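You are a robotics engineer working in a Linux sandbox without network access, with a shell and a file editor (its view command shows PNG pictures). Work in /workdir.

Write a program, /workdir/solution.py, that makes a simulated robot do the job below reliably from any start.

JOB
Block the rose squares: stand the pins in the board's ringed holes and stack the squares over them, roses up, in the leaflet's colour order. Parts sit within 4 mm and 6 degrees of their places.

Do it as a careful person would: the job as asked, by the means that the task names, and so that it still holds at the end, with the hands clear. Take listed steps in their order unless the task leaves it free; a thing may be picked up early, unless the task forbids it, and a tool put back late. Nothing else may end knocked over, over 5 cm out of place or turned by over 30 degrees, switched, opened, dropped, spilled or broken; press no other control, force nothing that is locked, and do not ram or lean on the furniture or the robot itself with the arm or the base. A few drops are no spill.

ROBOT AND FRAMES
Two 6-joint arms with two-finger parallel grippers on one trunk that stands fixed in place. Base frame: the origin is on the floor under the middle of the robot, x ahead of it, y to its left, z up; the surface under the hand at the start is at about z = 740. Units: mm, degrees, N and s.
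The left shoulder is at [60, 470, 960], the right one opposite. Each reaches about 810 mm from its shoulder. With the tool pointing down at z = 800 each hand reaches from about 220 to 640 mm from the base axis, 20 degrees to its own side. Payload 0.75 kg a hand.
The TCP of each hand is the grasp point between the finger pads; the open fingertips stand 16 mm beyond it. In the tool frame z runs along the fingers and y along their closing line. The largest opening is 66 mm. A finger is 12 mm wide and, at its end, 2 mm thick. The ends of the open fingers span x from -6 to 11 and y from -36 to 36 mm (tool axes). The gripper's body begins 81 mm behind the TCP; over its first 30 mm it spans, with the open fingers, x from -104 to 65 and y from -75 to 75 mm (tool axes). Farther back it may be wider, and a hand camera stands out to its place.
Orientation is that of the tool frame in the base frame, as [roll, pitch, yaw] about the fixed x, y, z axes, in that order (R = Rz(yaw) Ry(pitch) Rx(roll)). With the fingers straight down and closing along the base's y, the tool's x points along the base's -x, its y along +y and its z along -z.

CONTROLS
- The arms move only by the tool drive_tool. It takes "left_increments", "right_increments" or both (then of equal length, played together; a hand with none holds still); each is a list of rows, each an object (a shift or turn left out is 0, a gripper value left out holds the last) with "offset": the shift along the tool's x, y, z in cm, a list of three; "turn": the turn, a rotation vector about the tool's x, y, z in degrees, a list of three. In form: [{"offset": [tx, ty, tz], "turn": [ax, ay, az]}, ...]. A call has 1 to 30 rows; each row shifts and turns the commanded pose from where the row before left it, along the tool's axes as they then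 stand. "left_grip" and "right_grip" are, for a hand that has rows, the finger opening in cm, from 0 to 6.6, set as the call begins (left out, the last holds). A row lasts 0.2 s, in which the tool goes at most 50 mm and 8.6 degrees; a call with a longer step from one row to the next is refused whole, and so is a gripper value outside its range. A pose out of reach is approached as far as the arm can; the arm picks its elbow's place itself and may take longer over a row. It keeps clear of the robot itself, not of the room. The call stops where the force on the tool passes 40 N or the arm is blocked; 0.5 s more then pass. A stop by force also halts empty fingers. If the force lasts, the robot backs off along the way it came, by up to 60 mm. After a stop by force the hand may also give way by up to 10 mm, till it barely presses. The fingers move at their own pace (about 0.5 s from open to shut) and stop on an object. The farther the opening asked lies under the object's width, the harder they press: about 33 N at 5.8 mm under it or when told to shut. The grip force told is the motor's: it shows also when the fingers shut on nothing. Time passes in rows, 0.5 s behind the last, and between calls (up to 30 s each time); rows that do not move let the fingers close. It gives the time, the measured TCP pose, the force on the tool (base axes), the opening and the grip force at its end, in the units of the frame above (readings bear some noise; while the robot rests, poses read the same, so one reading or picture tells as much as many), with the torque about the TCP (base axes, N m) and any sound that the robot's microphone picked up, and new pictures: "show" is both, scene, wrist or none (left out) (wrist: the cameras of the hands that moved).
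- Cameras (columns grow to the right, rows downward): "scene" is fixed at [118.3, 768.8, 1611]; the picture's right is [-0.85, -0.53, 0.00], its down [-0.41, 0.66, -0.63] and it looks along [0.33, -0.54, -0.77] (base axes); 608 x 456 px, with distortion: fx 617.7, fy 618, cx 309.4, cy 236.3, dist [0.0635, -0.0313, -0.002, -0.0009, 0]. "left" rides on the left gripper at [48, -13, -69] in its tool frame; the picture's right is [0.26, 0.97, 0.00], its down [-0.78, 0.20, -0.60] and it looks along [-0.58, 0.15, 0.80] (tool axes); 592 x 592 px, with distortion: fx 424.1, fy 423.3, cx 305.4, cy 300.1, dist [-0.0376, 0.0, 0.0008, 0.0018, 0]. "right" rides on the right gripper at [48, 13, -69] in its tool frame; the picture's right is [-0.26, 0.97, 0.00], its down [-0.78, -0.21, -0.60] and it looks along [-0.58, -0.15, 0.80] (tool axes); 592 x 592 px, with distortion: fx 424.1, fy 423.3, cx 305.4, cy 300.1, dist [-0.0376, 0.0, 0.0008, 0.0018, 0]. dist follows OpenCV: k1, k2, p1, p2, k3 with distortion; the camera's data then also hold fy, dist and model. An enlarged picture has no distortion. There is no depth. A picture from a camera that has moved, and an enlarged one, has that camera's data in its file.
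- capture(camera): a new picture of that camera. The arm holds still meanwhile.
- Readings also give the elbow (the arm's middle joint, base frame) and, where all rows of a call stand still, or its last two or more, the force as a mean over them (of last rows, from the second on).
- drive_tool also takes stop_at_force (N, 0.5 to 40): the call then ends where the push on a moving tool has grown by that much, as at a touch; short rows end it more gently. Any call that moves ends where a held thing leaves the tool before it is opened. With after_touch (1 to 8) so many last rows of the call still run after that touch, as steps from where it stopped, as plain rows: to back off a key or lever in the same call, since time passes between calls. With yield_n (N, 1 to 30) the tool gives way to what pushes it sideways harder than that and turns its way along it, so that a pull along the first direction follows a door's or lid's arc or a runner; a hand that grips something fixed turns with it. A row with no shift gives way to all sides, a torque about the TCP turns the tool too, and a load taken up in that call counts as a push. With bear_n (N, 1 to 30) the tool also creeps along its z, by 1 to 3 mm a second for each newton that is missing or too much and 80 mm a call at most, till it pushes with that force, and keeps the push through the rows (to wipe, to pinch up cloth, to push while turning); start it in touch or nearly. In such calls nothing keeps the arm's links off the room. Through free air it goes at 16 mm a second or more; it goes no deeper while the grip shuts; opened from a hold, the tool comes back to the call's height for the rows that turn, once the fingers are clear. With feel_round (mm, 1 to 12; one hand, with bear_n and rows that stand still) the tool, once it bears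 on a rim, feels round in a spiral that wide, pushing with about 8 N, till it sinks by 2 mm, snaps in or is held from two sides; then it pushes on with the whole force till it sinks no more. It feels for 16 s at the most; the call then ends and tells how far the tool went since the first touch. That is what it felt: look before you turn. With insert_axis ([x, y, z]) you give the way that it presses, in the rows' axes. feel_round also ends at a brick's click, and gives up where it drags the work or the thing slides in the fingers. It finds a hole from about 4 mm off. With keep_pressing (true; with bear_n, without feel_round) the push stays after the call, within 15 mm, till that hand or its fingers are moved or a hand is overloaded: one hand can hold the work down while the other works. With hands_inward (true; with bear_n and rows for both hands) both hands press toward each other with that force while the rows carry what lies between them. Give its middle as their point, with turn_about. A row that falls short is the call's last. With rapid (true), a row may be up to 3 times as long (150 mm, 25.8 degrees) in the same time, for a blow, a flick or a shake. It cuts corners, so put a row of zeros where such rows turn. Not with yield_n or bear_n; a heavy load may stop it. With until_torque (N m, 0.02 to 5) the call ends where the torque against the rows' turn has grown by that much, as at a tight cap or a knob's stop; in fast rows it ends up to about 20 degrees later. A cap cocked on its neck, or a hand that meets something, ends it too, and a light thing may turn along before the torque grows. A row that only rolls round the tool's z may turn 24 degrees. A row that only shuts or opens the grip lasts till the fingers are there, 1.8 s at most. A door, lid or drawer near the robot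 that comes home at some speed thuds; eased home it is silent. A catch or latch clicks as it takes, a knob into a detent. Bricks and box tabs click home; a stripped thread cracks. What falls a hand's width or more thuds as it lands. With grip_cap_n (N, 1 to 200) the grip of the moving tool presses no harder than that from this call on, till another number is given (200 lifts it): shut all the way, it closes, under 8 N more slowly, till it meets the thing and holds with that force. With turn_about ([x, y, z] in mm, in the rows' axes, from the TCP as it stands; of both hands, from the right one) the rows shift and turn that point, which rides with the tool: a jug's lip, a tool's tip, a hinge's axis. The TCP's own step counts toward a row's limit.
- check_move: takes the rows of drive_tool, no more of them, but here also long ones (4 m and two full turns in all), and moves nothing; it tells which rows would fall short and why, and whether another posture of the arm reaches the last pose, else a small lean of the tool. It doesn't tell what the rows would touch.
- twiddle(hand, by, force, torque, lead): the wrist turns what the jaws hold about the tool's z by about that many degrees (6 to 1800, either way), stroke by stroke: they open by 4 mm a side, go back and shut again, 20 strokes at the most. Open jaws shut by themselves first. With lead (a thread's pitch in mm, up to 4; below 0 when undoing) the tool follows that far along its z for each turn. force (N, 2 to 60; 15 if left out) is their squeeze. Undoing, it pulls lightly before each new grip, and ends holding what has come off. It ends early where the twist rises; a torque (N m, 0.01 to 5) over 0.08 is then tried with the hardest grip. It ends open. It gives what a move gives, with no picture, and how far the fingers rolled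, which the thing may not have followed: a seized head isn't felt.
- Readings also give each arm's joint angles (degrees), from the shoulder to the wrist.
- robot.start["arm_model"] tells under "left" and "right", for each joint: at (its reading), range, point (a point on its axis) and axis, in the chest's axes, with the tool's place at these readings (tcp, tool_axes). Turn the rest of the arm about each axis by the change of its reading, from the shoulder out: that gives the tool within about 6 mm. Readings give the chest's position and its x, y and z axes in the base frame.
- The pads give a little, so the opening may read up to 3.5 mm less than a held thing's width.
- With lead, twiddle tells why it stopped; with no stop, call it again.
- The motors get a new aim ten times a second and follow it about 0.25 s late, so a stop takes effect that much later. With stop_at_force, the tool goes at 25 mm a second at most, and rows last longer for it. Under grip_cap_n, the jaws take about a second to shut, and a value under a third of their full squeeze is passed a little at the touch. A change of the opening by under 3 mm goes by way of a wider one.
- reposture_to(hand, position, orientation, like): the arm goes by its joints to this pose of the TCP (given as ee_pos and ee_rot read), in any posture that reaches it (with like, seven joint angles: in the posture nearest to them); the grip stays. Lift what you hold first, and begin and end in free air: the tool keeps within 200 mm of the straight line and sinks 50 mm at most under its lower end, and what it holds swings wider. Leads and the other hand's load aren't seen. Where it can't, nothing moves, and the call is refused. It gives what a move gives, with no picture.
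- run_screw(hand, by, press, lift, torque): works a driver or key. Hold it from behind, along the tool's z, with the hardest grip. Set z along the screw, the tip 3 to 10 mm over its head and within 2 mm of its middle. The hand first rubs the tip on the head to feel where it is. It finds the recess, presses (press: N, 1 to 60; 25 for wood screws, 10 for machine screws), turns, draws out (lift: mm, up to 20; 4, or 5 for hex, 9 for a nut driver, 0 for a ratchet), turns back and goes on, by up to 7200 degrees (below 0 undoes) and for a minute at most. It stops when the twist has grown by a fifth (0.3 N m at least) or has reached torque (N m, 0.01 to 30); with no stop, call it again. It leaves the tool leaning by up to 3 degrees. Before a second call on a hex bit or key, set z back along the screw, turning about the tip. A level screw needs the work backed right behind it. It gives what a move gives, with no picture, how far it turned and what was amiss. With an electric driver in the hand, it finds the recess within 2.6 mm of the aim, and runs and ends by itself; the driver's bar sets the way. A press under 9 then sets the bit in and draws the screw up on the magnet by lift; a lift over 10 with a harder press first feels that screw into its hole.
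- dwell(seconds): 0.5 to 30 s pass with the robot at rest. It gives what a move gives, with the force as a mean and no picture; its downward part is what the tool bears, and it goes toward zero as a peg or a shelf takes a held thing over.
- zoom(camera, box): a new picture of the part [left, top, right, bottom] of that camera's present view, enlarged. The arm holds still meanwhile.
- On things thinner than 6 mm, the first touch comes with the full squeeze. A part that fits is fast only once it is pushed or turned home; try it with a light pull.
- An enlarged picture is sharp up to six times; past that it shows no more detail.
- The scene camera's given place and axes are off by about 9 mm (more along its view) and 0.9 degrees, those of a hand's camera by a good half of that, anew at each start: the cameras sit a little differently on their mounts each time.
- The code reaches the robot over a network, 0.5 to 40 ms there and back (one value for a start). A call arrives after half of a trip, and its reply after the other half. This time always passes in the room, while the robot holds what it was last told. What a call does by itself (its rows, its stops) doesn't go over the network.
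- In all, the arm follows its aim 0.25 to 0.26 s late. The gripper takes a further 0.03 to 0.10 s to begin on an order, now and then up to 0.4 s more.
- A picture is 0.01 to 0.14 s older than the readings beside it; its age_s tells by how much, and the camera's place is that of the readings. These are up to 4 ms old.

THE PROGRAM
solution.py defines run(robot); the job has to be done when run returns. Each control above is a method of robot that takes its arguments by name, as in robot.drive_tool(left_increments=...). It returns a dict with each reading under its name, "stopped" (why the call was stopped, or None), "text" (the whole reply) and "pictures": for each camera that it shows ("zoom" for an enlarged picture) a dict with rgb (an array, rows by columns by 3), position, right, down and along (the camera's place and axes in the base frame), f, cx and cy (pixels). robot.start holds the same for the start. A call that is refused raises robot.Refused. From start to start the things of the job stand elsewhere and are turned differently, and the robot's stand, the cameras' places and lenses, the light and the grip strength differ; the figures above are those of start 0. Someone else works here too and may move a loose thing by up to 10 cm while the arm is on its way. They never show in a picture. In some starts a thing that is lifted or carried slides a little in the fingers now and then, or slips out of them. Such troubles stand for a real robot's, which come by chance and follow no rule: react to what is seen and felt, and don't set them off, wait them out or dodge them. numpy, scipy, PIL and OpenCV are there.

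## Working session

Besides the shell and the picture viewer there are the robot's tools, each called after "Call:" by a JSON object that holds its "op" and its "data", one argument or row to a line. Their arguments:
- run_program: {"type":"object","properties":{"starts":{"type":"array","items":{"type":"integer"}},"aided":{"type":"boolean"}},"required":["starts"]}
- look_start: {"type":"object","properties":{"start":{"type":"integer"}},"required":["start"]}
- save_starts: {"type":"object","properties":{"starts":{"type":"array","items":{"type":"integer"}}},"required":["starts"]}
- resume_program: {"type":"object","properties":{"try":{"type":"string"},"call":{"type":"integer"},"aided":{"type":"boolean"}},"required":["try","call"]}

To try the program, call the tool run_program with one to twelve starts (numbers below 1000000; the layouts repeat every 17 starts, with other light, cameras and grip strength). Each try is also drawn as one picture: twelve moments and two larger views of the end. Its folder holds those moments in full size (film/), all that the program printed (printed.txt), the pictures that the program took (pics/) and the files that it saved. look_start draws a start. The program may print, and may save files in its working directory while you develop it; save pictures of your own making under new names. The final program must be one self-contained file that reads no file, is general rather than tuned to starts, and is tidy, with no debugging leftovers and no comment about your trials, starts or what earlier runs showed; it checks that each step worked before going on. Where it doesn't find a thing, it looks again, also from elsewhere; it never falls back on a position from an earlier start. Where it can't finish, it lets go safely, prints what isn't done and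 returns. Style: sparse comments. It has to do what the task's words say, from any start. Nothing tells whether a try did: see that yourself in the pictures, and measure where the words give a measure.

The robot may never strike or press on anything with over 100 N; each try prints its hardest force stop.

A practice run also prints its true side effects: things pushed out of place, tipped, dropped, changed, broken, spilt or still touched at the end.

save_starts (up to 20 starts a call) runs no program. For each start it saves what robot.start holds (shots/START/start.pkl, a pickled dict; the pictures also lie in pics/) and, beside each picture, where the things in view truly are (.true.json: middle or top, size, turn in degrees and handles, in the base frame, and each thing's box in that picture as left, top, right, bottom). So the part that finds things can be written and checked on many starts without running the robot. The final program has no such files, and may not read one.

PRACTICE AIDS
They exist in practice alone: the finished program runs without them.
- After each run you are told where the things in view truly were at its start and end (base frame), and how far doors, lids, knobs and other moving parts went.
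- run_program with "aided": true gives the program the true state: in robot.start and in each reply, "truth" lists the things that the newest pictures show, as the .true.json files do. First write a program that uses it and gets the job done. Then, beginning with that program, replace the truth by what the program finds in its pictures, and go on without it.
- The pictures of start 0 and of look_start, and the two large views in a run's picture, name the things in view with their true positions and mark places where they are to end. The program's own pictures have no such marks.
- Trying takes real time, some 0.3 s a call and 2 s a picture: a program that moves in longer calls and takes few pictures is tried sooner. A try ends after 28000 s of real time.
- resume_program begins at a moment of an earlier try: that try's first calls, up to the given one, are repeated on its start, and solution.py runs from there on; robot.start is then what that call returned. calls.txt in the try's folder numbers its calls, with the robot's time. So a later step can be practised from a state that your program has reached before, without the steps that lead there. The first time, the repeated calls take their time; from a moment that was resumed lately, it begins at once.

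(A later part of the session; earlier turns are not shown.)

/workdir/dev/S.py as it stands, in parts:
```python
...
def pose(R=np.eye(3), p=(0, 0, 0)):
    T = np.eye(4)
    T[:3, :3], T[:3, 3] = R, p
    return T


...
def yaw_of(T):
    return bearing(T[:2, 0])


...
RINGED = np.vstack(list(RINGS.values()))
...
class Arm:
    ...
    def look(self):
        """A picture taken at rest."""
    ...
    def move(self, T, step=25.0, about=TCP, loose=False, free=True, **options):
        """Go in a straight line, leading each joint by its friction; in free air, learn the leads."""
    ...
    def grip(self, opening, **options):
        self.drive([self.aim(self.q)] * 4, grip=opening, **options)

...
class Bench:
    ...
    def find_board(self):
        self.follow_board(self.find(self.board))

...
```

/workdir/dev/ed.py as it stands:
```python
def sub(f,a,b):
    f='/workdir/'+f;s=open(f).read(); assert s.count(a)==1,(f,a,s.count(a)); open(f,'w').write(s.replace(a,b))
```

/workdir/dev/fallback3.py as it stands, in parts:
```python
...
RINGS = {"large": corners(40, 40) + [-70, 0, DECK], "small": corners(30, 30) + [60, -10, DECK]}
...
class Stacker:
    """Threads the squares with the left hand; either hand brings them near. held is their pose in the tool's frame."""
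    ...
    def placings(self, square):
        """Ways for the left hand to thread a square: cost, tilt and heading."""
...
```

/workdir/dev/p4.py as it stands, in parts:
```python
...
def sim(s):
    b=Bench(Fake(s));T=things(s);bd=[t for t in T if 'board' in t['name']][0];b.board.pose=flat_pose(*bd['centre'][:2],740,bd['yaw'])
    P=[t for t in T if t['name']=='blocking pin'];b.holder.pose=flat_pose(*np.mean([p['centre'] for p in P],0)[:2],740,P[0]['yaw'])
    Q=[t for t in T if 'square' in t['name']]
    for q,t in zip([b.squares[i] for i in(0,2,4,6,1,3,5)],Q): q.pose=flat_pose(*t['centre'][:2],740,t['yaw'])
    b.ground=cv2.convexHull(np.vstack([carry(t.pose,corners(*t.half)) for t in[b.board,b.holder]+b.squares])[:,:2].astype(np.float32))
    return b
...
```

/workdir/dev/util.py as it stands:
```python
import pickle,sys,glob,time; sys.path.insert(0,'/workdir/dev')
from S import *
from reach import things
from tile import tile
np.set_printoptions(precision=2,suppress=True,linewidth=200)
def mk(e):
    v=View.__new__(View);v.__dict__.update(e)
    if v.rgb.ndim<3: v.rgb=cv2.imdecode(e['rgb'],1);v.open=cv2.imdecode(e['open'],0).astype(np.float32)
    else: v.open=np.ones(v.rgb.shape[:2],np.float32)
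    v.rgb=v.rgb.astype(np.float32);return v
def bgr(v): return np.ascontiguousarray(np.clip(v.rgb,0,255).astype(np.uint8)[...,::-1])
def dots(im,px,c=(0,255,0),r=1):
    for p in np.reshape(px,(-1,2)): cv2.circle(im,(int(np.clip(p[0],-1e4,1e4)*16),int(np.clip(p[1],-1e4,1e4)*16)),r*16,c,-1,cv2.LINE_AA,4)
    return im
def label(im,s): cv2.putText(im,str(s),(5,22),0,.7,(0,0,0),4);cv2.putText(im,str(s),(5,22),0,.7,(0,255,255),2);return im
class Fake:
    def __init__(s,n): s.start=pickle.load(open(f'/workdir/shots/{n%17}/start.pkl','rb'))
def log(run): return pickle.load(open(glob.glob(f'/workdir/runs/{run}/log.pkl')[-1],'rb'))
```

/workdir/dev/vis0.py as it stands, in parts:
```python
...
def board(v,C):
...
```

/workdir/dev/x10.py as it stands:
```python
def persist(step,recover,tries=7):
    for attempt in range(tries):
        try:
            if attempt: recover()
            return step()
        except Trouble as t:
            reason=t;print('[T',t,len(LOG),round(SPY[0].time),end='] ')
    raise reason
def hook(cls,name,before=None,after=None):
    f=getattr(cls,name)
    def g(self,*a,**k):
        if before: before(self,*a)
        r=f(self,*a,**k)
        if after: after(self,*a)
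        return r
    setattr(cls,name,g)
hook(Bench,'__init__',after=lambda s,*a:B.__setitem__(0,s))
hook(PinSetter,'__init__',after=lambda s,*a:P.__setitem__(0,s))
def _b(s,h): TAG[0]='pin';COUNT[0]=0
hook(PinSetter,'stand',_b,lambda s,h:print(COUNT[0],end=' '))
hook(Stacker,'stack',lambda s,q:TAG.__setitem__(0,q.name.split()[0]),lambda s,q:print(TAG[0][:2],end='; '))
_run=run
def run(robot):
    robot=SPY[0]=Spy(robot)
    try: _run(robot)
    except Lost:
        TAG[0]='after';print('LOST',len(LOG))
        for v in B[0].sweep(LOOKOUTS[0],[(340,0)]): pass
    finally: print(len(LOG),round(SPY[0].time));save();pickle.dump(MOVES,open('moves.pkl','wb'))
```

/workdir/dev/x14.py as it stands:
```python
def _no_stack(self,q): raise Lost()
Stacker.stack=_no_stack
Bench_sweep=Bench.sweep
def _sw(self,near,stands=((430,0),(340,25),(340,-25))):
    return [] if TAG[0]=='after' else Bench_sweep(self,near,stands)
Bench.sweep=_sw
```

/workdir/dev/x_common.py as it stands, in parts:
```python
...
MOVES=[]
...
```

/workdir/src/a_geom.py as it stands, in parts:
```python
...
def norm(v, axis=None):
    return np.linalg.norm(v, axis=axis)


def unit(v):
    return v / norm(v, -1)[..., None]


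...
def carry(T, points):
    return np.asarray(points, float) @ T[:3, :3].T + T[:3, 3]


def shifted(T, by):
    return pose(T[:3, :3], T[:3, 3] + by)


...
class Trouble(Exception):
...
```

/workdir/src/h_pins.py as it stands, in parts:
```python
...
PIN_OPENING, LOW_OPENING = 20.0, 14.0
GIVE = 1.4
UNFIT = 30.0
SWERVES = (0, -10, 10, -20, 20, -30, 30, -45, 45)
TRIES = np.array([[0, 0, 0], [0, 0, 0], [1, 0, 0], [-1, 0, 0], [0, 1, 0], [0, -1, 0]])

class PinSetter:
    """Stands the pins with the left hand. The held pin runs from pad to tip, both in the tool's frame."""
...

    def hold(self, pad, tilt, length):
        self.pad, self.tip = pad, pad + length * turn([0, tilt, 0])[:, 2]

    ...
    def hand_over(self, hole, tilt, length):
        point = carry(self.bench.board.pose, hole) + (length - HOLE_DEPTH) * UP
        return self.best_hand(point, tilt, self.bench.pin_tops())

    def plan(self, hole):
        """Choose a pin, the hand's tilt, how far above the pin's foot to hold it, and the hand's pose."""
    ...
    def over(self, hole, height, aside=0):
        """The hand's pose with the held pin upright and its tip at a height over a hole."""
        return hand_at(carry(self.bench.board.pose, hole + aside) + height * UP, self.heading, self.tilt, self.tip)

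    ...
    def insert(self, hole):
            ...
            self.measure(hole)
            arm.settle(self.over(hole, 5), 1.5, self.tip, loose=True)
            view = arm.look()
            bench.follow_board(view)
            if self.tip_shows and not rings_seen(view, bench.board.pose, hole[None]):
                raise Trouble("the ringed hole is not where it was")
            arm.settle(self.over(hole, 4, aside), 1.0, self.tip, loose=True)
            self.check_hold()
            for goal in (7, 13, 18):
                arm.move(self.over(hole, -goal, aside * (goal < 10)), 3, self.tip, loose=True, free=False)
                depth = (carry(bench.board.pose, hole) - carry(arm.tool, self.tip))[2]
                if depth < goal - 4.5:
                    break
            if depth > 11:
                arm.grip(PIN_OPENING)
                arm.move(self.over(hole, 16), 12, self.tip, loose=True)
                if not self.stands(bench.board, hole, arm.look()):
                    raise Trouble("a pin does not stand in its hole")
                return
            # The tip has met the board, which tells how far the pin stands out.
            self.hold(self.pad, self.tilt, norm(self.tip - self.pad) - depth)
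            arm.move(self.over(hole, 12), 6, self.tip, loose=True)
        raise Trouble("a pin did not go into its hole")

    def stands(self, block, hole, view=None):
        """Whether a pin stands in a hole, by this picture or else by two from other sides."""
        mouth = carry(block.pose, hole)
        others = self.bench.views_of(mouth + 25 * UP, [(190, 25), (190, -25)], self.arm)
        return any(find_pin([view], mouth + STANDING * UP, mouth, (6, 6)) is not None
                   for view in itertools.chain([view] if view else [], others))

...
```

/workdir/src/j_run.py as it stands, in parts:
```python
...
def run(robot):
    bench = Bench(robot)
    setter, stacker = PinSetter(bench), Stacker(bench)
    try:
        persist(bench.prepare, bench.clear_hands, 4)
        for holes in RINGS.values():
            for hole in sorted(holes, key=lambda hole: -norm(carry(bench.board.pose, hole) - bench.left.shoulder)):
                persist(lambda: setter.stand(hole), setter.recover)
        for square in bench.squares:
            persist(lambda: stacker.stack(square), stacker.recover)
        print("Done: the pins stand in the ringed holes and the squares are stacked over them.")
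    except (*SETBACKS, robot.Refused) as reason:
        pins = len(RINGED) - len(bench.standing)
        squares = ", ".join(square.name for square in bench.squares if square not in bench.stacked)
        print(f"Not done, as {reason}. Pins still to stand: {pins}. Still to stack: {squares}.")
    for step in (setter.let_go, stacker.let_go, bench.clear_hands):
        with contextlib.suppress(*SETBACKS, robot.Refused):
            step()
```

View /workdir/runs/038_start57/film.png

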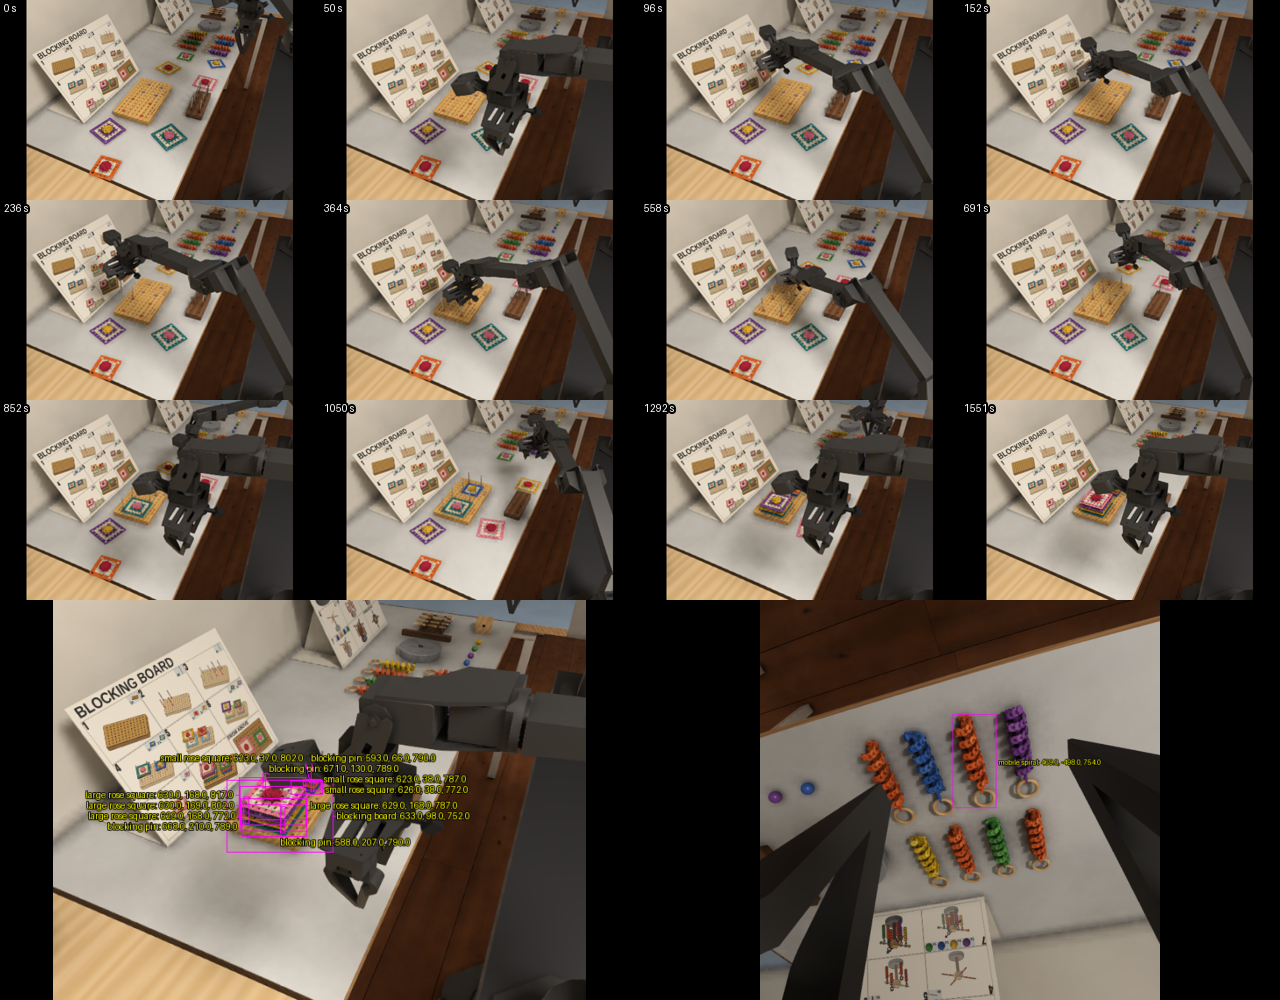

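```bash
cd /workdir; cat > dev/p14.py <<'E'
from p4 import *
for s in range(17):
    b=sim(s);P=b.board.pose[:2,3]
    print('%2d'%s,P.round().astype(int),int(yaw_of(b.board.pose)),' '.join('%s%d,%d'%(t.name[:2],*(t.pose[:2,3]-P)) for t in [b.holder]+b.squares))
E
python3 dev/p14.py; cat runs/039_start57/printed.txt | cut -c1-700; echo; cat runs/039_start66/printed.txt | cut -c1-700; cat src/d_board.py
```

```text
 0 [524 151] 179 pi-210,-7 te-167,258 bl-172,-386 ye-9,-220 or114,344 pu28,181 gr85,-377 pi-191,-207
 1 [571 190] -85 pi-197,97 te-177,274 bl-133,-356 ye-42,-209 or-19,409 pu58,253 gr94,-353 pi-179,-192
 2 [528 113] -88 pi-145,3 te-192,189 bl-128,-412 ye-9,-226 or-154,327 pu-24,237 gr-2,-386 pi-196,-260
 3 [535 111] -74 pi-194,-24 te-179,247 bl-175,-373 ye75,-232 or-89,395 pu24,238 gr-16,-393 pi-147,-230
 4 [582 178] -84 pi-200,-53 te-88,233 bl-125,-375 ye23,-220 or-216,274 pu52,216 gr96,-412 pi-177,-215
 5 [587 150] -96 pi-169,11 te-225,220 bl-204,-262 ye7,-232 or-93,336 pu28,214 gr-113,-388 pi-184,-141
 6 [634  97] -88 pi-225,-67 te-178,143 bl-199,-433 ye14,-288 or-43,353 pu46,212 gr-25,-435 pi-198,-243
 7 [498 196] 81 pi-164,-27 te-180,251 bl-116,-428 ye-8,-227 or-57,314 pu56,228 gr100,-402 pi-138,-288
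 8 [556 157] -89 pi-173,47 te-187,221 bl-193,-397 ye7,-270 or-202,355 pu-34,286 gr-88,-393 pi-177,-256
 9 [486 145] -90 pi-150,-46 te-165,146 bl-153,-371 ye57,-211 or-61,318 pu63,211 gr42,-375 pi-145,-230
10 [536 219] -81 pi-227,-30 te-182,148 bl-164,-404 ye38,-249 or-111,272 pu149,259 gr90,-399 pi-151,-235
11 [511 106] -100 pi-185,40 te-194,267 bl-164,-393 ye-9,-223 or-65,299 pu59,217 gr-12,-380 pi-167,-242
12 [523 161] -91 pi-180,-66 te-186,187 bl-196,-409 ye2,-219 or-156,339 pu19,249 gr79,-361 pi-183,-271
13 [538 150] -90 pi-169,-35 te-191,223 bl-219,-381 ye-25,-217 or-135,427 pu35,242 gr128,-312 pi-191,-246
14 [581 112] -88 pi-169,7 te-178,194 bl-180,-370 ye-3,-206 or-128,336 pu19,234 gr23,-389 pi-154,-219
15 [644 103] -99 pi-208,9 te-183,188 bl-216,-369 ye23,-235 or-150,376 pu10,239 gr-19,-395 pi-157,-227
16 [534  73] -84 pi-185,5 te-194,235 bl-204,-403 ye78,-217 or-56,353 pu-54,222 gr-2,-354 pi-164,-229
1 1 1 1 [T the left hand did not get to its place 51 302] [T a hole is out of reach 52 309] [T a pin did not go into its hole 75 481] [T the ringed hole is not where it was 91 569] 2 2 1 1 LOST 127
127 846

1 1 1 1 6 1 1 1 LOST 90
90 532
# ---------------------------------------------------------------- the board's holes

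HOLES = np.array([[x, y, DECK] for x in range(-110, 111, 20) for y in range(-60, 61, 20)])
RINGS = {"large": corners(40, 40) + [-70, 0, DECK], "small": corners(30, 30) + [60, -10, DECK]}
RINGED = np.vstack(list(RINGS.values()))
CHAMFER = 0.7


def hole_pixels(view, board, window):
    scale, deck = 3, board @ pose(p=DECK * UP)
    plan, seen = view.plan(deck, (130, 80), scale), view.plan(deck, (130, 80), scale, view.open)
    grey = np.log(plan[..., 0] + plan[..., 1] + 8)
    radius = np.hypot(*np.mgrid[-15:16, -15:16]) / scale
    core, rim = (radius < 2.6).astype(np.float32), ((radius > 3.2) & (radius < 4.4)).astype(np.float32)
    darkness = cv2.filter2D(grey, -1, rim / rim.sum() - core / core.sum())
    spokes, radii = circle(16)[:, :2], np.arange(1.2, 4.6, 0.1)
    w, points, places = int(window * scale), [], []
    for hole in HOLES:
        j, i = ((hole[:2] + [130, 80]) * scale).astype(int)
        patch = darkness[i - w:i + w + 1, j - w:j + w + 1]
        di, dj = np.unravel_index(patch.argmax(), patch.shape)
        if patch[di, dj] < 0.17 or min(di, dj) == 0 or max(di, dj) == 2 * w or seen[i, j] < 1:
            continue
        middle = np.array([j + dj - w, i + di - w])
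        profile = sample(grey, middle + scale * spokes[:, None] * radii[None, :, None])
        around = profile[:, -6:].mean(1)
        red, green, blue = plan[middle[1] - 14:middle[1] + 15, middle[0] - 14:middle[0] + 15].mean((0, 1))
        if np.ptp(around) > 0.45 or blue > 0.75 * red or not 0.6 * red < green < 0.95 * red:
            continue
        rise = np.maximum(np.diff(np.exp(profile - around[:, None]), axis=1), 0) ** 3
        edge = rise @ (radii[:-1] + 0.05) / (rise.sum(1) + 1e-12)
        points.append(hole - CHAMFER * UP)
        places.append([*(middle / scale - [130, 80] + spokes.T @ edge / 8), 0])
    return np.array(points), view.pixels(carry(deck, np.reshape(places, (-1, 3))))


def track_board(view, board):
    """Fit the grid of holes from a guess good to a few millimetres: (pose, points, pixels) or None."""
    for window in (6, 2.5, 1.5):
        points, pixels = hole_pixels(view, board, window)
        for _ in range(3):
            if len(points) < 10 or np.linalg.svd(points - points.mean(0))[1][1] < 30:
                return None
            board = view.locate(points, pixels, board)
            error = norm(view.pixels(carry(board, points)) - pixels, 1)
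            good = error < max(2.5 * np.median(error), 0.5)
            points, pixels = points[good], pixels[good]
    millimetres = np.median(error) * norm(board[:3, 3] - view.eye) / view.K[0, 0]
    fits = len(points) > 24 and millimetres < 0.45 and lean_of(board[:3, 2]) < 12
    return (board, points, pixels) if fits and rings_seen(view, board) >= 3 else None


def trim_board(view, board):
    """Correct a nearly right pose of the board by the holes in view, however few: the pose, or None."""
    x = np.zeros(4)

    def misses(x):
        return view.pixels(carry(board @ flat_pose(*x), points)) - pixels

    for window in (6, 2):
        points, pixels = hole_pixels(view, board @ flat_pose(*x), window)
        if not len(points):
            return None
        x = least_squares(lambda x: np.r_[misses(x).ravel(), x / [12, 12, 3, 1.5]], x,
                          loss="soft_l1", f_scale=0.5, max_nfev=20).x
    needed = max(3 if norm(x[:2]) > 3 else 1, 0.6 * len(points))
    return board @ flat_pose(*x) if (norm(misses(x), 1) < 1.5).sum() >= needed else None


def rings_seen(view, board, holes=RINGED):
    """How many of the red and blue rings show where they belong."""
    ring, wood = (view.pixels(carry(board, holes[:, None] + radius * circle(16))) for radius in (6.3, 10))
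    redder, bluer = np.moveaxis(chroma(sample(view.rgb, ring)) - chroma(sample(view.rgb, wood)), -1, 0)
    seen = sample(view.open, wood) > 0.99
    shows = seen & np.where(holes[:, :1] < 0, redder > 0.25, bluer > 0.5)
    return (shows.sum(1) >= np.maximum(0.4 * seen.sum(1), 2)).sum()


def find_bare_board(view, slab, guess):
    """As track_board, but from a rough place. To an uncalibrated arm the board may seem higher or lower than it is."""
    found = track_board(view, guess)
    for height in (0, 25, 50, -25):
        if not found:
            guesses = slab.spot(view, guess[:3, 3], (260, 260), height)[1:]
            outline = slab.fit(view, guesses, (20, 20, 15, 4, 4, 10), (15, 10, 6, 4))
            if outline is not None:
                found = track_board(view, outline) or track_board(view, outline @ flat_pose(0, 0, 0, 180))
    return found
```

```bash
cd /workdir; cat dev/ed.py; cat > /tmp/e1.py <<'E'
import sys;sys.path.insert(0,'dev')
from ed import sub
f='src/h_pins.py'
sub(f,'''UNFIT = 30.0
''','''UNFIT = 30.0
EASY_REACH, LONGEST_PULL = 728.0, 35.0
''')
sub(f,'''    def hold(self, pad, tilt, length):''','''    def way_from(self, hole):
        return (self.arm.shoulder - carry(self.bench.board.pose, hole)) * [1, 1, 0]

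    def pull(self):
        """How the first pin is to slide the board, if a ringed hole lies at the arm's full stretch."""
        way = max(map(self.way_from, RINGED), key=norm)
        excess = norm(way) - EASY_REACH
        return unit(way) * min(excess, LONGEST_PULL) * (excess > 7 and not self.bench.standing)

    def order(self, holes):
        """Far holes go first, but for one that is to pull the board in line with its middle."""
        holes, pull = sorted(holes, key=lambda hole: -norm(self.way_from(hole))), self.pull()
        levers = np.cross(holes @ self.bench.board.pose[:3, :3].T, pull)[:, 2]
        return [holes.pop(abs(levers).argmin()), *holes]

    def hold(self, pad, tilt, length):''')
sub(f,'''            for goal in (7, 13, 18):
                arm.move(self.over(hole, -goal, aside * (goal < 10)), 3, self.tip, loose=True, free=False)
                depth = (carry(bench.board.pose, hole) - carry(arm.tool, self.tip))[2]
                if depth < goal - 4.5:
                    break
            if depth > 11:
                arm.grip(PIN_OPENING)
                arm.move(self.over(hole, 16), 12, self.tip, loose=True)
                if not self.stands(bench.board, hole, arm.look()):
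                    raise Trouble("a pin does not stand in its hole")
                return
''','''            for goal, least in ((7, 1.8), (13, 6), (18, 10)):
                arm.move(self.over(hole, -goal, aside * (goal < 10)), 3, self.tip, loose=True, free=False)
                depth = (carry(bench.board.pose, hole) - carry(arm.tool, self.tip))[2]
                if depth < least:
                    break
            else:
                return self.leave(hole)
''')
sub(f,'''    def stands(self, block''','''    def leave(self, hole):
        arm, bench, pull = self.arm, self.bench, self.pull()
        if pull.any():
            before = arm.tool
            arm.move(shifted(before, pull), 3, self.tip, loose=True, free=False)
            bench.board.pose = shifted(bench.board.pose, (carry(arm.tool, self.tip) - carry(before, self.tip)) * [1, 1, 0])
        arm.grip(PIN_OPENING)
        arm.move(self.over(hole, 16), 12, self.tip, loose=True)
        view = bench.find_board() if pull.any() else arm.look()
        if not self.stands(bench.board, hole, view):
            raise Trouble("a pin does not stand in its hole")

    def stands(self, block''')
sub('src/j_run.py','''sorted(holes, key=lambda hole: -norm(carry(bench.board.pose, hole) - bench.left.shoulder))''','setter.order(holes)')
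E
python3 /tmp/e1.py; cat src/a_geom.py | sed -n 1,123p; cat dev/build.py
```

```text
def sub(f,a,b):
    f='/workdir/'+f;s=open(f).read(); assert s.count(a)==1,(f,a,s.count(a)); open(f,'w').write(s.replace(a,b))
"""Stand the pins in the blocking board and stack the rose squares over them."""
import contextlib
import functools
import itertools

import cv2
import numpy as np
from scipy.optimize import least_squares
from scipy.spatial.transform import Rotation

UP = np.array([0.0, 0.0, 1.0])
TABLE = 740.0
DECK = 25.0
PIN_LENGTH, PIN_RADIUS, HOLE_DEPTH = 85.0, 2.5, 18.3
STANDING = PIN_LENGTH - HOLE_DEPTH
PIN_TOP = TABLE + DECK + STANDING


# ---------------------------------------------------------------- geometry

def norm(v, axis=None):
    return np.linalg.norm(v, axis=axis)


def unit(v):
    return v / norm(v, -1)[..., None]


def turn(vector):
    return cv2.Rodrigues(np.radians(np.asarray(vector, float)))[0]


def turn_of(R):
    return Rotation.from_matrix(R[:3, :3]).as_rotvec(degrees=True)


def pose(R=np.eye(3), p=(0, 0, 0)):
    T = np.eye(4)
    T[:3, :3], T[:3, 3] = R, p
    return T


def flat_pose(x, y, z, yaw):
    return pose(turn([0, 0, yaw]), [x, y, z])


def nudge(six):
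    return pose(turn(six[3:6]), six[:3])


def inverse(T):
    return pose(T[:3, :3].T, -T[:3, :3].T @ T[:3, 3])


def carry(T, points):
    return np.asarray(points, float) @ T[:3, :3].T + T[:3, 3]


def shifted(T, by):
    return pose(T[:3, :3], T[:3, 3] + by)


def pivoted(T, point, vector):
    return pose(p=point) @ pose(turn(vector)) @ shifted(T, -point)


def circle(count):
    angles = np.arange(count) * 2 * np.pi / count
    return np.c_[np.cos(angles), np.sin(angles), 0 * angles]


def corners(x, y):
    return np.array([[-x, -y, 0], [-x, y, 0], [x, -y, 0], [x, y, 0]], float)


def bearing(v):
    return np.degrees(np.arctan2(v[1], v[0]))


def yaw_of(T):
    return bearing(T[:2, 0])


def lean_of(axis):
    return np.degrees(np.arccos(np.clip(axis[2] / norm(axis), -1, 1)))


def wrap(angle, period=360.0):
    return (angle + period / 2) % period - period / 2


def levelled(T):
    return flat_pose(*T[:3, 3], yaw_of(T))


def blend(A, B, share):
    R = turn(share * turn_of(B[:3, :3] @ A[:3, :3].T)) @ A[:3, :3]
    return pose(R, A[:3, 3] + share * (B[:3, 3] - A[:3, 3]))


def hand_axes(heading, tilt):
    """Fingers down, then swung by tilt towards the heading; the closing line stays level."""
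    return turn([0, 0, heading]) @ turn([0, -tilt, 0]) @ np.diag([-1.0, 1.0, -1.0])


def heading_of(T):
    return bearing(T[:2, 1]) - 90


def hand_at(point, heading, tilt, pad):
    R = hand_axes(heading, tilt)
    return pose(R, point - R @ pad)


def cheapest(options):
    """An option's first entry is its cost."""
    return min(options, key=lambda option: option[0])


class Trouble(Exception):
    pass


import glob,sys
parts=sorted(glob.glob('/workdir/src/*.py'))
def text(): return ''.join(open(p).read() for p in parts)
if __name__=='__main__':
    t=text()
    for e in sys.argv[1:]: t+='\n\n'+open(e).read()
    open('/workdir/solution.py','w').write(t.rstrip()+'\n')
    open('/workdir/dev/S.py','w').write(text())
    compile(t,'solution.py','exec')
```

```bash
cd /workdir; cat > /tmp/e2.py <<'E'
import sys,re;sys.path.insert(0,'dev')
s=open('src/h_pins.py').read()
a=s.index('    def leave(');b=s.index('    def stands(')
s=s[:a]+'''    def leave(self, hole):
        arm, board, pull, tip = self.arm, self.bench.board, self.pull(), carry(self.arm.tool, self.tip)
        if pull.any():
            arm.move(shifted(arm.tool, pull), 3, self.tip, loose=True, free=False)
            board.pose = shifted(board.pose, (carry(arm.tool, self.tip) - tip) * [1, 1, 0])
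        arm.grip(PIN_OPENING)
        arm.move(self.over(hole, 16), 12, self.tip, loose=True)
        if not self.stands(board, hole, arm.look()):
            raise Trouble("a pin does not stand in its hole")
        if pull.any():
            self.bench.find_board()

'''+s[b:]
open('src/h_pins.py','w').write(s)
E
python3 /tmp/e2.py; python3 dev/build.py; cp dev/fallback3.py solution.py; cat > dev/p12.py <<'E'
from p4 import *
for s,cases in ((6,((0,0),(0,-15),(5,-30),(15,-40))),(15,((0,0),(5,-30))),(7,((125,-95),(100,-90))),(0,((80,-50),(70,-20)))):
  for dx,dy in cases:
    b=sim(s)
    for t in [b.board,b.holder]+b.squares: t.pose=shifted(t.pose,np.array([dx,dy,0.]))
    p=PinSetter(b);o=['%2d'%s,str((dx,dy)),'pull %d'%norm(p.pull())]
    for k in RINGS:
        for hole in p.order(RINGS[k]):
            d=norm(p.way_from(hole))
            try:
                i,tilt,length,T=p.plan(hole);c,H=p.hand_over(hole,tilt,length);b.stocked.pop(i)
                o.append('%d t%d c%.0f|'%(d,tilt,c))
            except Trouble as e: o.append('%d FAIL|'%d)
            b.board.pose=shifted(b.board.pose,p.pull())
            b.standing.append(hole)
    S=Stacker(b);b.stocked=[]
    for q in b.squares[:2]:
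        try: w=S.placings(q);o.append('%s t%d c%.0f'%(q.name[:2],w[0][1],w[0][0]))
        except Exception as e: o.append(q.name[:2]+' FAIL')
        b.stacked.append(q)
    print(' '.join(o),flush=True)
E
python3 dev/p12.py
```

```text
 6 (0, 0) pull 27 634 t24 c0| 674 t32 c2| 637 t24 c0| 565 t20 c0| 727 t48 c2| 691 t40 c0| 682 t36 c0| 643 t28 c0| te t25 c0 bl t40 c10
 6 (0, -15) pull 35 642 t28 c0| 674 t36 c0| 636 t24 c0| 565 t20 c0| 729 t48 c2| 691 t40 c0| 685 t40 c0| 644 t28 c0| te t25 c0 bl t35 c10
 6 (5, -30) pull 35 655 t32 c0| 686 t36 c1| 646 t28 c0| 576 t20 c0| 742 t52 c2| 704 t40 c2| 698 t40 c1| 658 t32 c0| te t25 c0 bl t40 c10
 6 (15, -40) pull 35 669 t32 c1| 700 t40 c1| 660 t32 c0| 590 t20 c0| 756 t60 c13| 718 t48 c0| 712 t44 c1| 672 t36 c0| te t25 c0 bl t40 c13
15 (0, 0) pull 19 641 t28 c0| 697 t40 c0| 674 t32 c2| 596 t20 c0| 728 t48 c1| 700 t40 c1| 676 t36 c0| 646 t28 c0| te t25 c1 bl t45 c10
15 (5, -30) pull 35 661 t32 c0| 700 t40 c1| 675 t32 c2| 598 t20 c0| 734 t52 c1| 706 t44 c0| 683 t36 c1| 653 t32 c0| te t25 c2 bl t45 c11
 7 (125, -95) pull 31 721 t48 c1| 728 t48 c2| 660 t32 c0| 619 t20 c0| 667 t32 c0| 649 t28 c0| 611 t20 c0| 591 t20 c0| te t30 c2 bl t20 c10
 7 (100, -90) pull 9 698 t40 c1| 728 t48 c2| 661 t32 c0| 618 t20 c0| 665 t32 c0| 646 t28 c0| 610 t20 c0| 588 t20 c0| te t30 c2 bl t20 c10
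 0 (80, -50) pull 35 704 t40 c2| 736 t48 c5| 698 t40 c1| 627 t24 c0| 609 t20 c0| 575 t20 c0| 561 t20 c0| 525 t20 c0| te t30 c4 bl t10 c7
 0 (70, -20) pull 19 747 t52 c3| 691 t36 c2| 659 t28 c1| 619 t20 c0| 598 t20 c0| 566 t20 c0| 550 t20 c0| 515 t20 c0| te t30 c4 bl t10 c6
```

```bash
cd /workdir; cat > dev/x16.py <<'E'
_lv=PinSetter.leave
def leave(self,hole):
    p=self.pull();d=(carry(self.bench.board.pose,hole)-carry(self.arm.tool,self.tip))[2];n=len(MOVES)
    tb=lambda:[(t['centre'],t['yaw'],t['tilt']) for t in SPY[0].truth if t['name']=='blocking board']
    a=tb();print('d%.0f'%d,end=':');_lv(self,hole)
    if p.any(): print('PULL',p[:2].round(),a,tb(),'F',MOVES[n]['F'],'e',MOVES[n]['e'].round(1),'far',round(max(norm(self.way_from(h)) for h in RINGED)),end=' ')
PinSetter.leave=leave
E
python3 dev/build.py dev/x_common.py dev/x10.py dev/x14.py dev/x16.py
```

```text
(no output)
```

Call:
{"op": "run_program", "data": {
  "starts": [6,15,57,66],
  "aided": true
}}

```text
start 6: the program ran to its end; ended at 435 s after 354 calls; force stops 0; side effects: none; picture: runs/041_start6/film.png
truly, at the start (base frame, mm): blocking board middle [634.0, 97.0, 752.0], turned -88.0 degrees; blocking pin middle [388.0, 89.0, 789.0], turned -87.0 degrees; blocking pin middle [424.0, 90.0, 789.0], turned -87.0 degrees; blocking pin middle [390.0, 49.0, 789.0], turned -87.0 degrees; blocking pin middle [426.0, 50.0, 789.0], turned -87.0 degrees; large rose square middle [456.0, 240.0, 747.0], turned -29.0 degrees; large rose square middle [648.0, -191.0, 747.0], turned -19.0 degrees; large rose square middle [680.0, 309.0, 747.0], turned -18.0 degrees; large rose square middle [436.0, -146.0, 747.0], turned -1.0 degrees; blocking pin middle [392.0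, 9.0, 789.0], turned -87.0 degrees; blocking pin middle [428.0, 11.0, 789.0], turned -87.0 degrees; blocking pin middle [394.0, -31.0, 789.0], turned -87.0 degrees; blocking pin middle [430.0, -29.0, 789.0], turned -87.0 degrees; small rose square middle [435.0, -336.0, 747.0], turned -147.0 degrees; small rose square middle [591.0, 450.0, 747.0], turned -174.0 degrees; small rose square middle [609.0, -338.0, 747.0], turned 92.0 degrees
truly, at the end (base frame, mm): blocking board middle [619.0, 107.0, 752.0], turned -87.0 degrees; blocking pin middle [579.0, 134.0, 789.0], turned -72.0 degrees; blocking pin middle [656.0, 139.0, 790.0], turned -72.0 degrees; blocking pin middle [574.0, 215.0, 789.0], turned -67.0 degrees; large rose square middle [456.0, 240.0, 747.0], turned -29.0 degrees; large rose square middle [648.0, -191.0, 747.0], turned -19.0 degrees; large rose square middle [680.0, 309.0, 747.0], turned -18.0 degrees; large rose square middle [436.0, -146.0, 747.0], turned -1.0 degrees; blocking pin middle [642.0, 17.0, 790.0], turned -73.0 degrees; blocking pin middle [640.0, 78.0, 789.0], turned -76.0 degrees; blocking pin middle [583.0, 15.0, 789.0], turned -72.0 degrees; blocking pin middle [581.0, 75.0, 790.0], turned -78.0 degrees; small rose square middle [435.0, -336.0, 747.0], turned -147.0 degrees; small rose square middle [591.0, 450.0, 747.0], turned -174.0 degrees; small rose square middle [609.0, -338.0, 747.0], turned 92.0 degrees; pin block middle [409.0, 32.0, 752.0], turned -88.0 degrees
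d18:PULL [-18.  14.] [([633.0, 97.0, 752.0], -88.0, 0)] [([619.0, 107.0, 752.0], -87.0, 0)] F [13.5, -9.5, -1.5] e [ 1.1 -2.8 -0.1] far 734 1 d18:1 d17:1 d18:1 d18:1 d17:1 d15:1 d16:1 LOST 76
76 435

start 15: the program ran to its end; ended at 491 s after 399 calls; force stops 0; side effects: none; picture: runs/041_start15/film.png
truly, at the start (base frame, mm): blocking board middle [644.0, 103.0, 752.0], turned -99.0 degrees; blocking pin middle [413.0, 171.0, 789.0], turned -86.0 degrees; blocking pin middle [449.0, 174.0, 789.0], turned -86.0 degrees; blocking pin middle [416.0, 132.0, 789.0], turned -86.0 degrees; blocking pin middle [452.0, 134.0, 789.0], turned -86.0 degrees; large rose square middle [461.0, 291.0, 747.0], turned -109.0 degrees; large rose square middle [667.0, -132.0, 747.0], turned -116.0 degrees; large rose square middle [654.0, 342.0, 747.0], turned -157.0 degrees; large rose square middle [487.0, -124.0, 747.0], turned 20.0 degrees; blocking pin middle [419.0, 92.0, 789.0], turned -86.0 degrees; blocking pin middle [455.0, 94.0, 789.0], turned -86.0 degrees; blocking pin middle [422.0, 52.0, 789.0], turned -86.0 degrees; blocking pin middle [458.0, 54.0, 789.0], turned -86.0 degrees; small rose square middle [428.0, -266.0, 747.0], turned -59.0 degrees; small rose square middle [494.0, 479.0, 747.0], turned 84.0 degrees; small rose square middle [625.0, -292.0, 747.0], turned 5.0 degrees
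truly, at the end (base frame, mm): blocking board middle [640.0, 106.0, 752.0], turned -98.0 degrees; blocking pin middle [606.0, 140.0, 790.0], turned -83.0 degrees; blocking pin middle [683.0, 131.0, 790.0], turned -75.0 degrees; blocking pin middle [695.0, 209.0, 789.0], turned -65.0 degrees; blocking pin middle [615.0, 220.0, 789.0], turned -69.0 degrees; large rose square middle [461.0, 291.0, 747.0], turned -109.0 degrees; large rose square middle [667.0, -132.0, 747.0], turned -116.0 degrees; large rose square middle [654.0, 342.0, 747.0], turned -157.0 degrees; large rose square middle [487.0, -124.0, 747.0], turned 20.0 degrees; blocking pin middle [648.0, 14.0, 789.0], turned -114.0 degrees; blocking pin middle [656.0, 73.0, 789.0], turned -77.0 degrees; blocking pin middle [588.0, 22.0, 789.0], turned -82.0 degrees; blocking pin middle [595.0, 82.0, 790.0], turned -80.0 degrees; small rose square middle [428.0, -266.0, 747.0], turned -59.0 degrees; small rose square middle [494.0, 479.0, 747.0], turned 84.0 degrees; small rose square middle [625.0, -292.0, 747.0], turned 5.0 degrees
d17:PULL [-8.  6.] [([644.0, 103.0, 752.0], -99.0, 0)] [([640.0, 105.0, 752.0], -98.0, 0)] F [7.9, -5.5, -3.5] e [ 3.  -3.1 -0. ] far 736 1 d14:1 d16:1 d18:1 d18:1 d18:1 d17:2 d16:1 LOST 80
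80 491

start 57: the program ran to its end; ended at 476 s after 380 calls; force stops 0; side effects: none; picture: runs/041_start57/film.png
truly, at the start (base frame, mm): blocking board middle [633.0, 98.0, 752.0], turned -88.0 degrees; blocking pin middle [388.0, 89.0, 789.0], turned -87.0 degrees; blocking pin middle [424.0, 91.0, 789.0], turned -87.0 degrees; blocking pin middle [390.0, 49.0, 789.0], turned -87.0 degrees; blocking pin middle [426.0, 51.0, 789.0], turned -87.0 degrees; large rose square middle [456.0, 240.0, 747.0], turned -29.0 degrees; large rose square middle [648.0, -191.0, 747.0], turned -19.0 degrees; large rose square middle [680.0, 309.0, 747.0], turned -18.0 degrees; large rose square middle [436.0, -146.0, 747.0], turned -1.0 degrees; blocking pin middle [392.0, 9.0, 789.0], turned -87.0 degrees; blocking pin middle [428.0, 11.0, 789.0], turned -87.0 degrees; blocking pin middle [394.0, -31.0, 789.0], turned -87.0 degrees; blocking pin middle [430.0, -29.0, 789.0], turned -87.0 degrees; small rose square middle [435.0, -336.0, 747.0], turned -147.0 degrees; small rose square middle [591.0, 451.0, 747.0], turned -174.0 degrees; small rose square middle [609.0, -338.0, 747.0], turned 92.0 degrees
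truly, at the end (base frame, mm): blocking board middle [619.0, 107.0, 752.0], turned -88.0 degrees; blocking pin middle [579.0, 134.0, 789.0], turned -73.0 degrees; blocking pin middle [657.0, 139.0, 789.0], turned -72.0 degrees; blocking pin middle [654.0, 219.0, 789.0], turned -62.0 degrees; blocking pin middle [574.0, 215.0, 789.0], turned -68.0 degrees; large rose square middle [456.0, 240.0, 747.0], turned -29.0 degrees; large rose square middle [648.0, -191.0, 747.0], turned -19.0 degrees; large rose square middle [680.0, 309.0, 747.0], turned -18.0 degrees; large rose square middle [436.0, -146.0, 747.0], turned -1.0 degrees; blocking pin middle [644.0, 17.0, 789.0], turned -73.0 degrees; blocking pin middle [639.0, 79.0, 790.0], turned -73.0 degrees; blocking pin middle [582.0, 15.0, 789.0], turned -75.0 degrees; blocking pin middle [579.0, 76.0, 790.0], turned -79.0 degrees; small rose square middle [435.0, -336.0, 747.0], turned -147.0 degrees; small rose square middle [591.0, 451.0, 747.0], turned -174.0 degrees; small rose square middle [609.0, -338.0, 747.0], turned 92.0 degrees
d19:PULL [-17.  13.] [([633.0, 98.0, 752.0], -88.0, 0)] [([619.0, 107.0, 752.0], -88.0, 0)] F [2.9, -1.6, -3.9] e [ 0.3 -2.4  0.1] far 733 1 d16:1 d19:1 d19:1 d17:1 d18:1 d17:1 d19:1 LOST 75
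75 476

start 66: the program ran to its end; ended at 463 s after 375 calls; force stops 0; side effects: none; picture: runs/041_start66/film.png
truly, at the start (base frame, mm): blocking board middle [644.0, 103.0, 752.0], turned -99.0 degrees; blocking pin middle [413.0, 171.0, 789.0], turned -86.0 degrees; blocking pin middle [449.0, 174.0, 789.0], turned -86.0 degrees; blocking pin middle [416.0, 132.0, 789.0], turned -86.0 degrees; blocking pin middle [452.0, 134.0, 789.0], turned -86.0 degrees; large rose square middle [461.0, 291.0, 747.0], turned -109.0 degrees; large rose square middle [667.0, -132.0, 747.0], turned -116.0 degrees; large rose square middle [654.0, 342.0, 747.0], turned -157.0 degrees; large rose square middle [487.0, -124.0, 747.0], turned 20.0 degrees; blocking pin middle [419.0, 92.0, 789.0], turned -86.0 degrees; blocking pin middle [455.0, 94.0, 789.0], turned -86.0 degrees; blocking pin middle [422.0, 52.0, 789.0], turned -86.0 degrees; blocking pin middle [458.0, 54.0, 789.0], turned -86.0 degrees; small rose square middle [428.0, -266.0, 747.0], turned -59.0 degrees; small rose square middle [494.0, 479.0, 747.0], turned 84.0 degrees; small rose square middle [625.0, -292.0, 747.0], turned 5.0 degrees
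truly, at the end (base frame, mm): blocking board middle [639.0, 106.0, 752.0], turned -98.0 degrees; blocking pin middle [603.0, 141.0, 789.0], turned -83.0 degrees; blocking pin middle [683.0, 131.0, 789.0], turned -77.0 degrees; blocking pin middle [694.0, 210.0, 789.0], turned -65.0 degrees; blocking pin middle [614.0, 221.0, 789.0], turned -69.0 degrees; large rose square middle [461.0, 291.0, 747.0], turned -109.0 degrees; large rose square middle [667.0, -132.0, 747.0], turned -116.0 degrees; large rose square middle [654.0, 342.0, 747.0], turned -157.0 degrees; large rose square middle [487.0, -124.0, 747.0], turned 20.0 degrees; blocking pin middle [647.0, 14.0, 789.0], turned -114.0 degrees; blocking pin middle [655.0, 74.0, 789.0], turned -76.0 degrees; blocking pin middle [587.0, 22.0, 789.0], turned -82.0 degrees; blocking pin middle [597.0, 82.0, 790.0], turned -81.0 degrees; small rose square middle [428.0, -266.0, 747.0], turned -59.0 degrees; small rose square middle [494.0, 479.0, 747.0], turned 84.0 degrees; small rose square middle [625.0, -292.0, 747.0], turned 5.0 degrees
d17:PULL [-9.  7.] [([644.0, 103.0, 752.0], -99.0, 0)] [([639.0, 106.0, 752.0], -98.0, 0)] F [4.9, -3.5, -2.8] e [ 0.5 -2.5  0.2] far 736 1 d17:1 d17:1 d18:1 d16:1 d16:1 d16:1 d16:1 LOST 77
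77 463
```

```bash
cd /workdir; cat > /tmp/e3.py <<'E'
import sys;sys.path.insert(0,'dev')
from ed import sub
f='src/h_pins.py'
sub(f,'EASY_REACH, LONGEST_PULL = 728.0, 35.0','EASY_REACH, PULLS = 735.0, (13.0, 38.0)')
sub(f,'''        excess = norm(way) - EASY_REACH
        return unit(way) * min(excess, LONGEST_PULL) * (excess > 7 and not self.bench.standing)
''','''        excess = norm(way) - EASY_REACH
        if excess < 0 or self.bench.standing:
            return np.zeros(3)
        return unit(way) * min(PULLS[0] + excess, PULLS[1])
''')
E
python3 /tmp/e3.py; python3 dev/build.py; python3 dev/p12.py | cut -c1-150; awk 'length>120' solution.py | wc -l; python3 -m pyflakes solution.py 2>&1 | head; diff dev/fallback3.py solution.py; md5sum solution.py; cp solution.py dev/fallback4.py
```

```text
 6 (0, 0) pull 33 634 t24 c0| 668 t32 c1| 631 t24 c0| 560 t20 c0| 722 t48 c1| 685 t36 c1| 676 t36 c0| 637 t24 c0| te t25 c0 bl t40 c10
 6 (0, -15) pull 38 642 t28 c0| 671 t32 c1| 633 t24 c0| 562 t20 c0| 726 t48 c1| 688 t40 c0| 682 t36 c0| 641 t28 c0| te t25 c0 bl t35 c10
 6 (5, -30) pull 38 655 t32 c0| 683 t36 c1| 644 t28 c0| 573 t20 c0| 739 t52 c2| 701 t40 c1| 695 t40 c0| 655 t32 c0| te t25 c0 bl t40 c10
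 6 (15, -40) pull 38 669 t32 c1| 697 t40 c1| 657 t32 c0| 587 t20 c0| 753 t56 c4| 715 t44 c1| 709 t44 c0| 669 t36 c0| te t25 c0 bl t40 c12
15 (0, 0) pull 25 641 t28 c0| 691 t36 c2| 668 t32 c1| 591 t20 c0| 722 t48 c0| 694 t40 c0| 670 t32 c1| 640 t28 c0| te t25 c1 bl t45 c10
15 (5, -30) pull 38 661 t32 c0| 697 t40 c1| 672 t32 c1| 595 t20 c0| 731 t52 c0| 703 t40 c2| 680 t36 c0| 650 t28 c0| te t25 c1 bl t45 c11
 7 (125, -95) pull 37 721 t48 c1| 722 t48 c1| 654 t32 c0| 613 t20 c0| 661 t32 c0| 643 t28 c0| 605 t20 c0| 585 t20 c0| te t30 c1 bl t15 c10
 7 (100, -90) pull 15 698 t40 c1| 722 t48 c1| 655 t32 c0| 612 t20 c0| 659 t32 c0| 640 t28 c0| 604 t20 c0| 583 t20 c0| te t30 c1 bl t20 c10
 0 (80, -50) pull 38 704 t40 c2| 733 t44 c4| 695 t40 c0| 624 t24 c0| 606 t20 c0| 572 t20 c0| 559 t20 c0| 522 t20 c0| te t30 c3 bl t10 c7
 0 (70, -20) pull 25 747 t52 c3| 685 t36 c1| 653 t28 c1| 613 t20 c0| 592 t20 c0| 560 t20 c0| 544 t20 c0| 509 t20 c0| te t30 c3 bl t10 c6
0
python3.13: No module named pyflakes
1161a1162
> GIVE = 1.4
1162a1164
> EASY_REACH, PULLS = 735.0, (13.0, 38.0)
1182a1185,1201
>     def way_from(self, hole):
>         return (self.arm.shoulder - carry(self.bench.board.pose, hole)) * [1, 1, 0]
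> 
>     def pull(self):
>         """How the first pin is to slide the board, if a ringed hole lies at the arm's full stretch."""
>         way = max(map(self.way_from, RINGED), key=norm)
>         excess = norm(way) - EASY_REACH
>         if excess < 0 or self.bench.standing:
>             return np.zeros(3)
>         return unit(way) * min(PULLS[0] + excess, PULLS[1])
> 
>     def order(self, holes):
>         """Far holes go first, but for one that is to pull the board in line with its middle."""
>         holes, pull = sorted(holes, key=lambda hole: -norm(self.way_from(hole))), self.pull()
>         levers = np.cross(holes @ self.bench.board.pose[:3, :3].T, pull)[:, 2]
>         return [holes.pop(abs(levers).argmin()), *holes]
> 
1241c1260
<         length = carry(arm.tool, PIN_PAD)[2] - foot[2]
---
>         length = carry(arm.tool, PIN_PAD)[2] - foot[2] - GIVE
1277c1296,1298
<                 self.tip = carry(inverse(arm.tool), found)
---
>                 # The pictures leave the tip's depth open: a small miss is shared between length and lean.
>                 ray, miss = unit(found - views[1].eye), carry(arm.tool, self.tip) - found
>                 self.tip = carry(inverse(arm.tool), found + (norm(miss) < 4.5) * (miss @ ray) * ray)
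1301c1322
<             for goal in (7, 13, 19):
---
>             for goal, least in ((7, 1.8), (13, 6), (18, 10)):
1304c1325
<                 if depth < goal - 4.5:
---
>                 if depth < least:
1306,1311c1327,1328
<             if depth > 11:
<                 arm.grip(PIN_OPENING)
<                 arm.move(self.over(hole, 16), 12, self.tip, loose=True)
<                 if not self.stands(bench.board, hole, arm.look()):
<                     raise Trouble("a pin does not stand in its hole")
<                 return
---
>             else:
>                 return self.leave(hole)
1316a1334,1345
>     def leave(self, hole):
>         arm, board, pull, tip = self.arm, self.bench.board, self.pull(), carry(self.arm.tool, self.tip)
>         if pull.any():
>             arm.move(shifted(arm.tool, pull), 3, self.tip, loose=True, free=False)
>             board.pose = shifted(board.pose, (carry(arm.tool, self.tip) - tip) * [1, 1, 0])
>         arm.grip(PIN_OPENING)
>         arm.move(self.over(hole, 16), 12, self.tip, loose=True)
>         if not self.stands(board, hole, arm.look()):
>             raise Trouble("a pin does not stand in its hole")
>         if pull.any():
>             self.bench.find_board()
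> 
1873c1902
<             for hole in sorted(holes, key=lambda hole: -norm(carry(bench.board.pose, hole) - bench.left.shoulder)):
---
>             for hole in setter.order(holes):
30bf9ef760cb96723e5c8ac81a792d2c  solution.py
```

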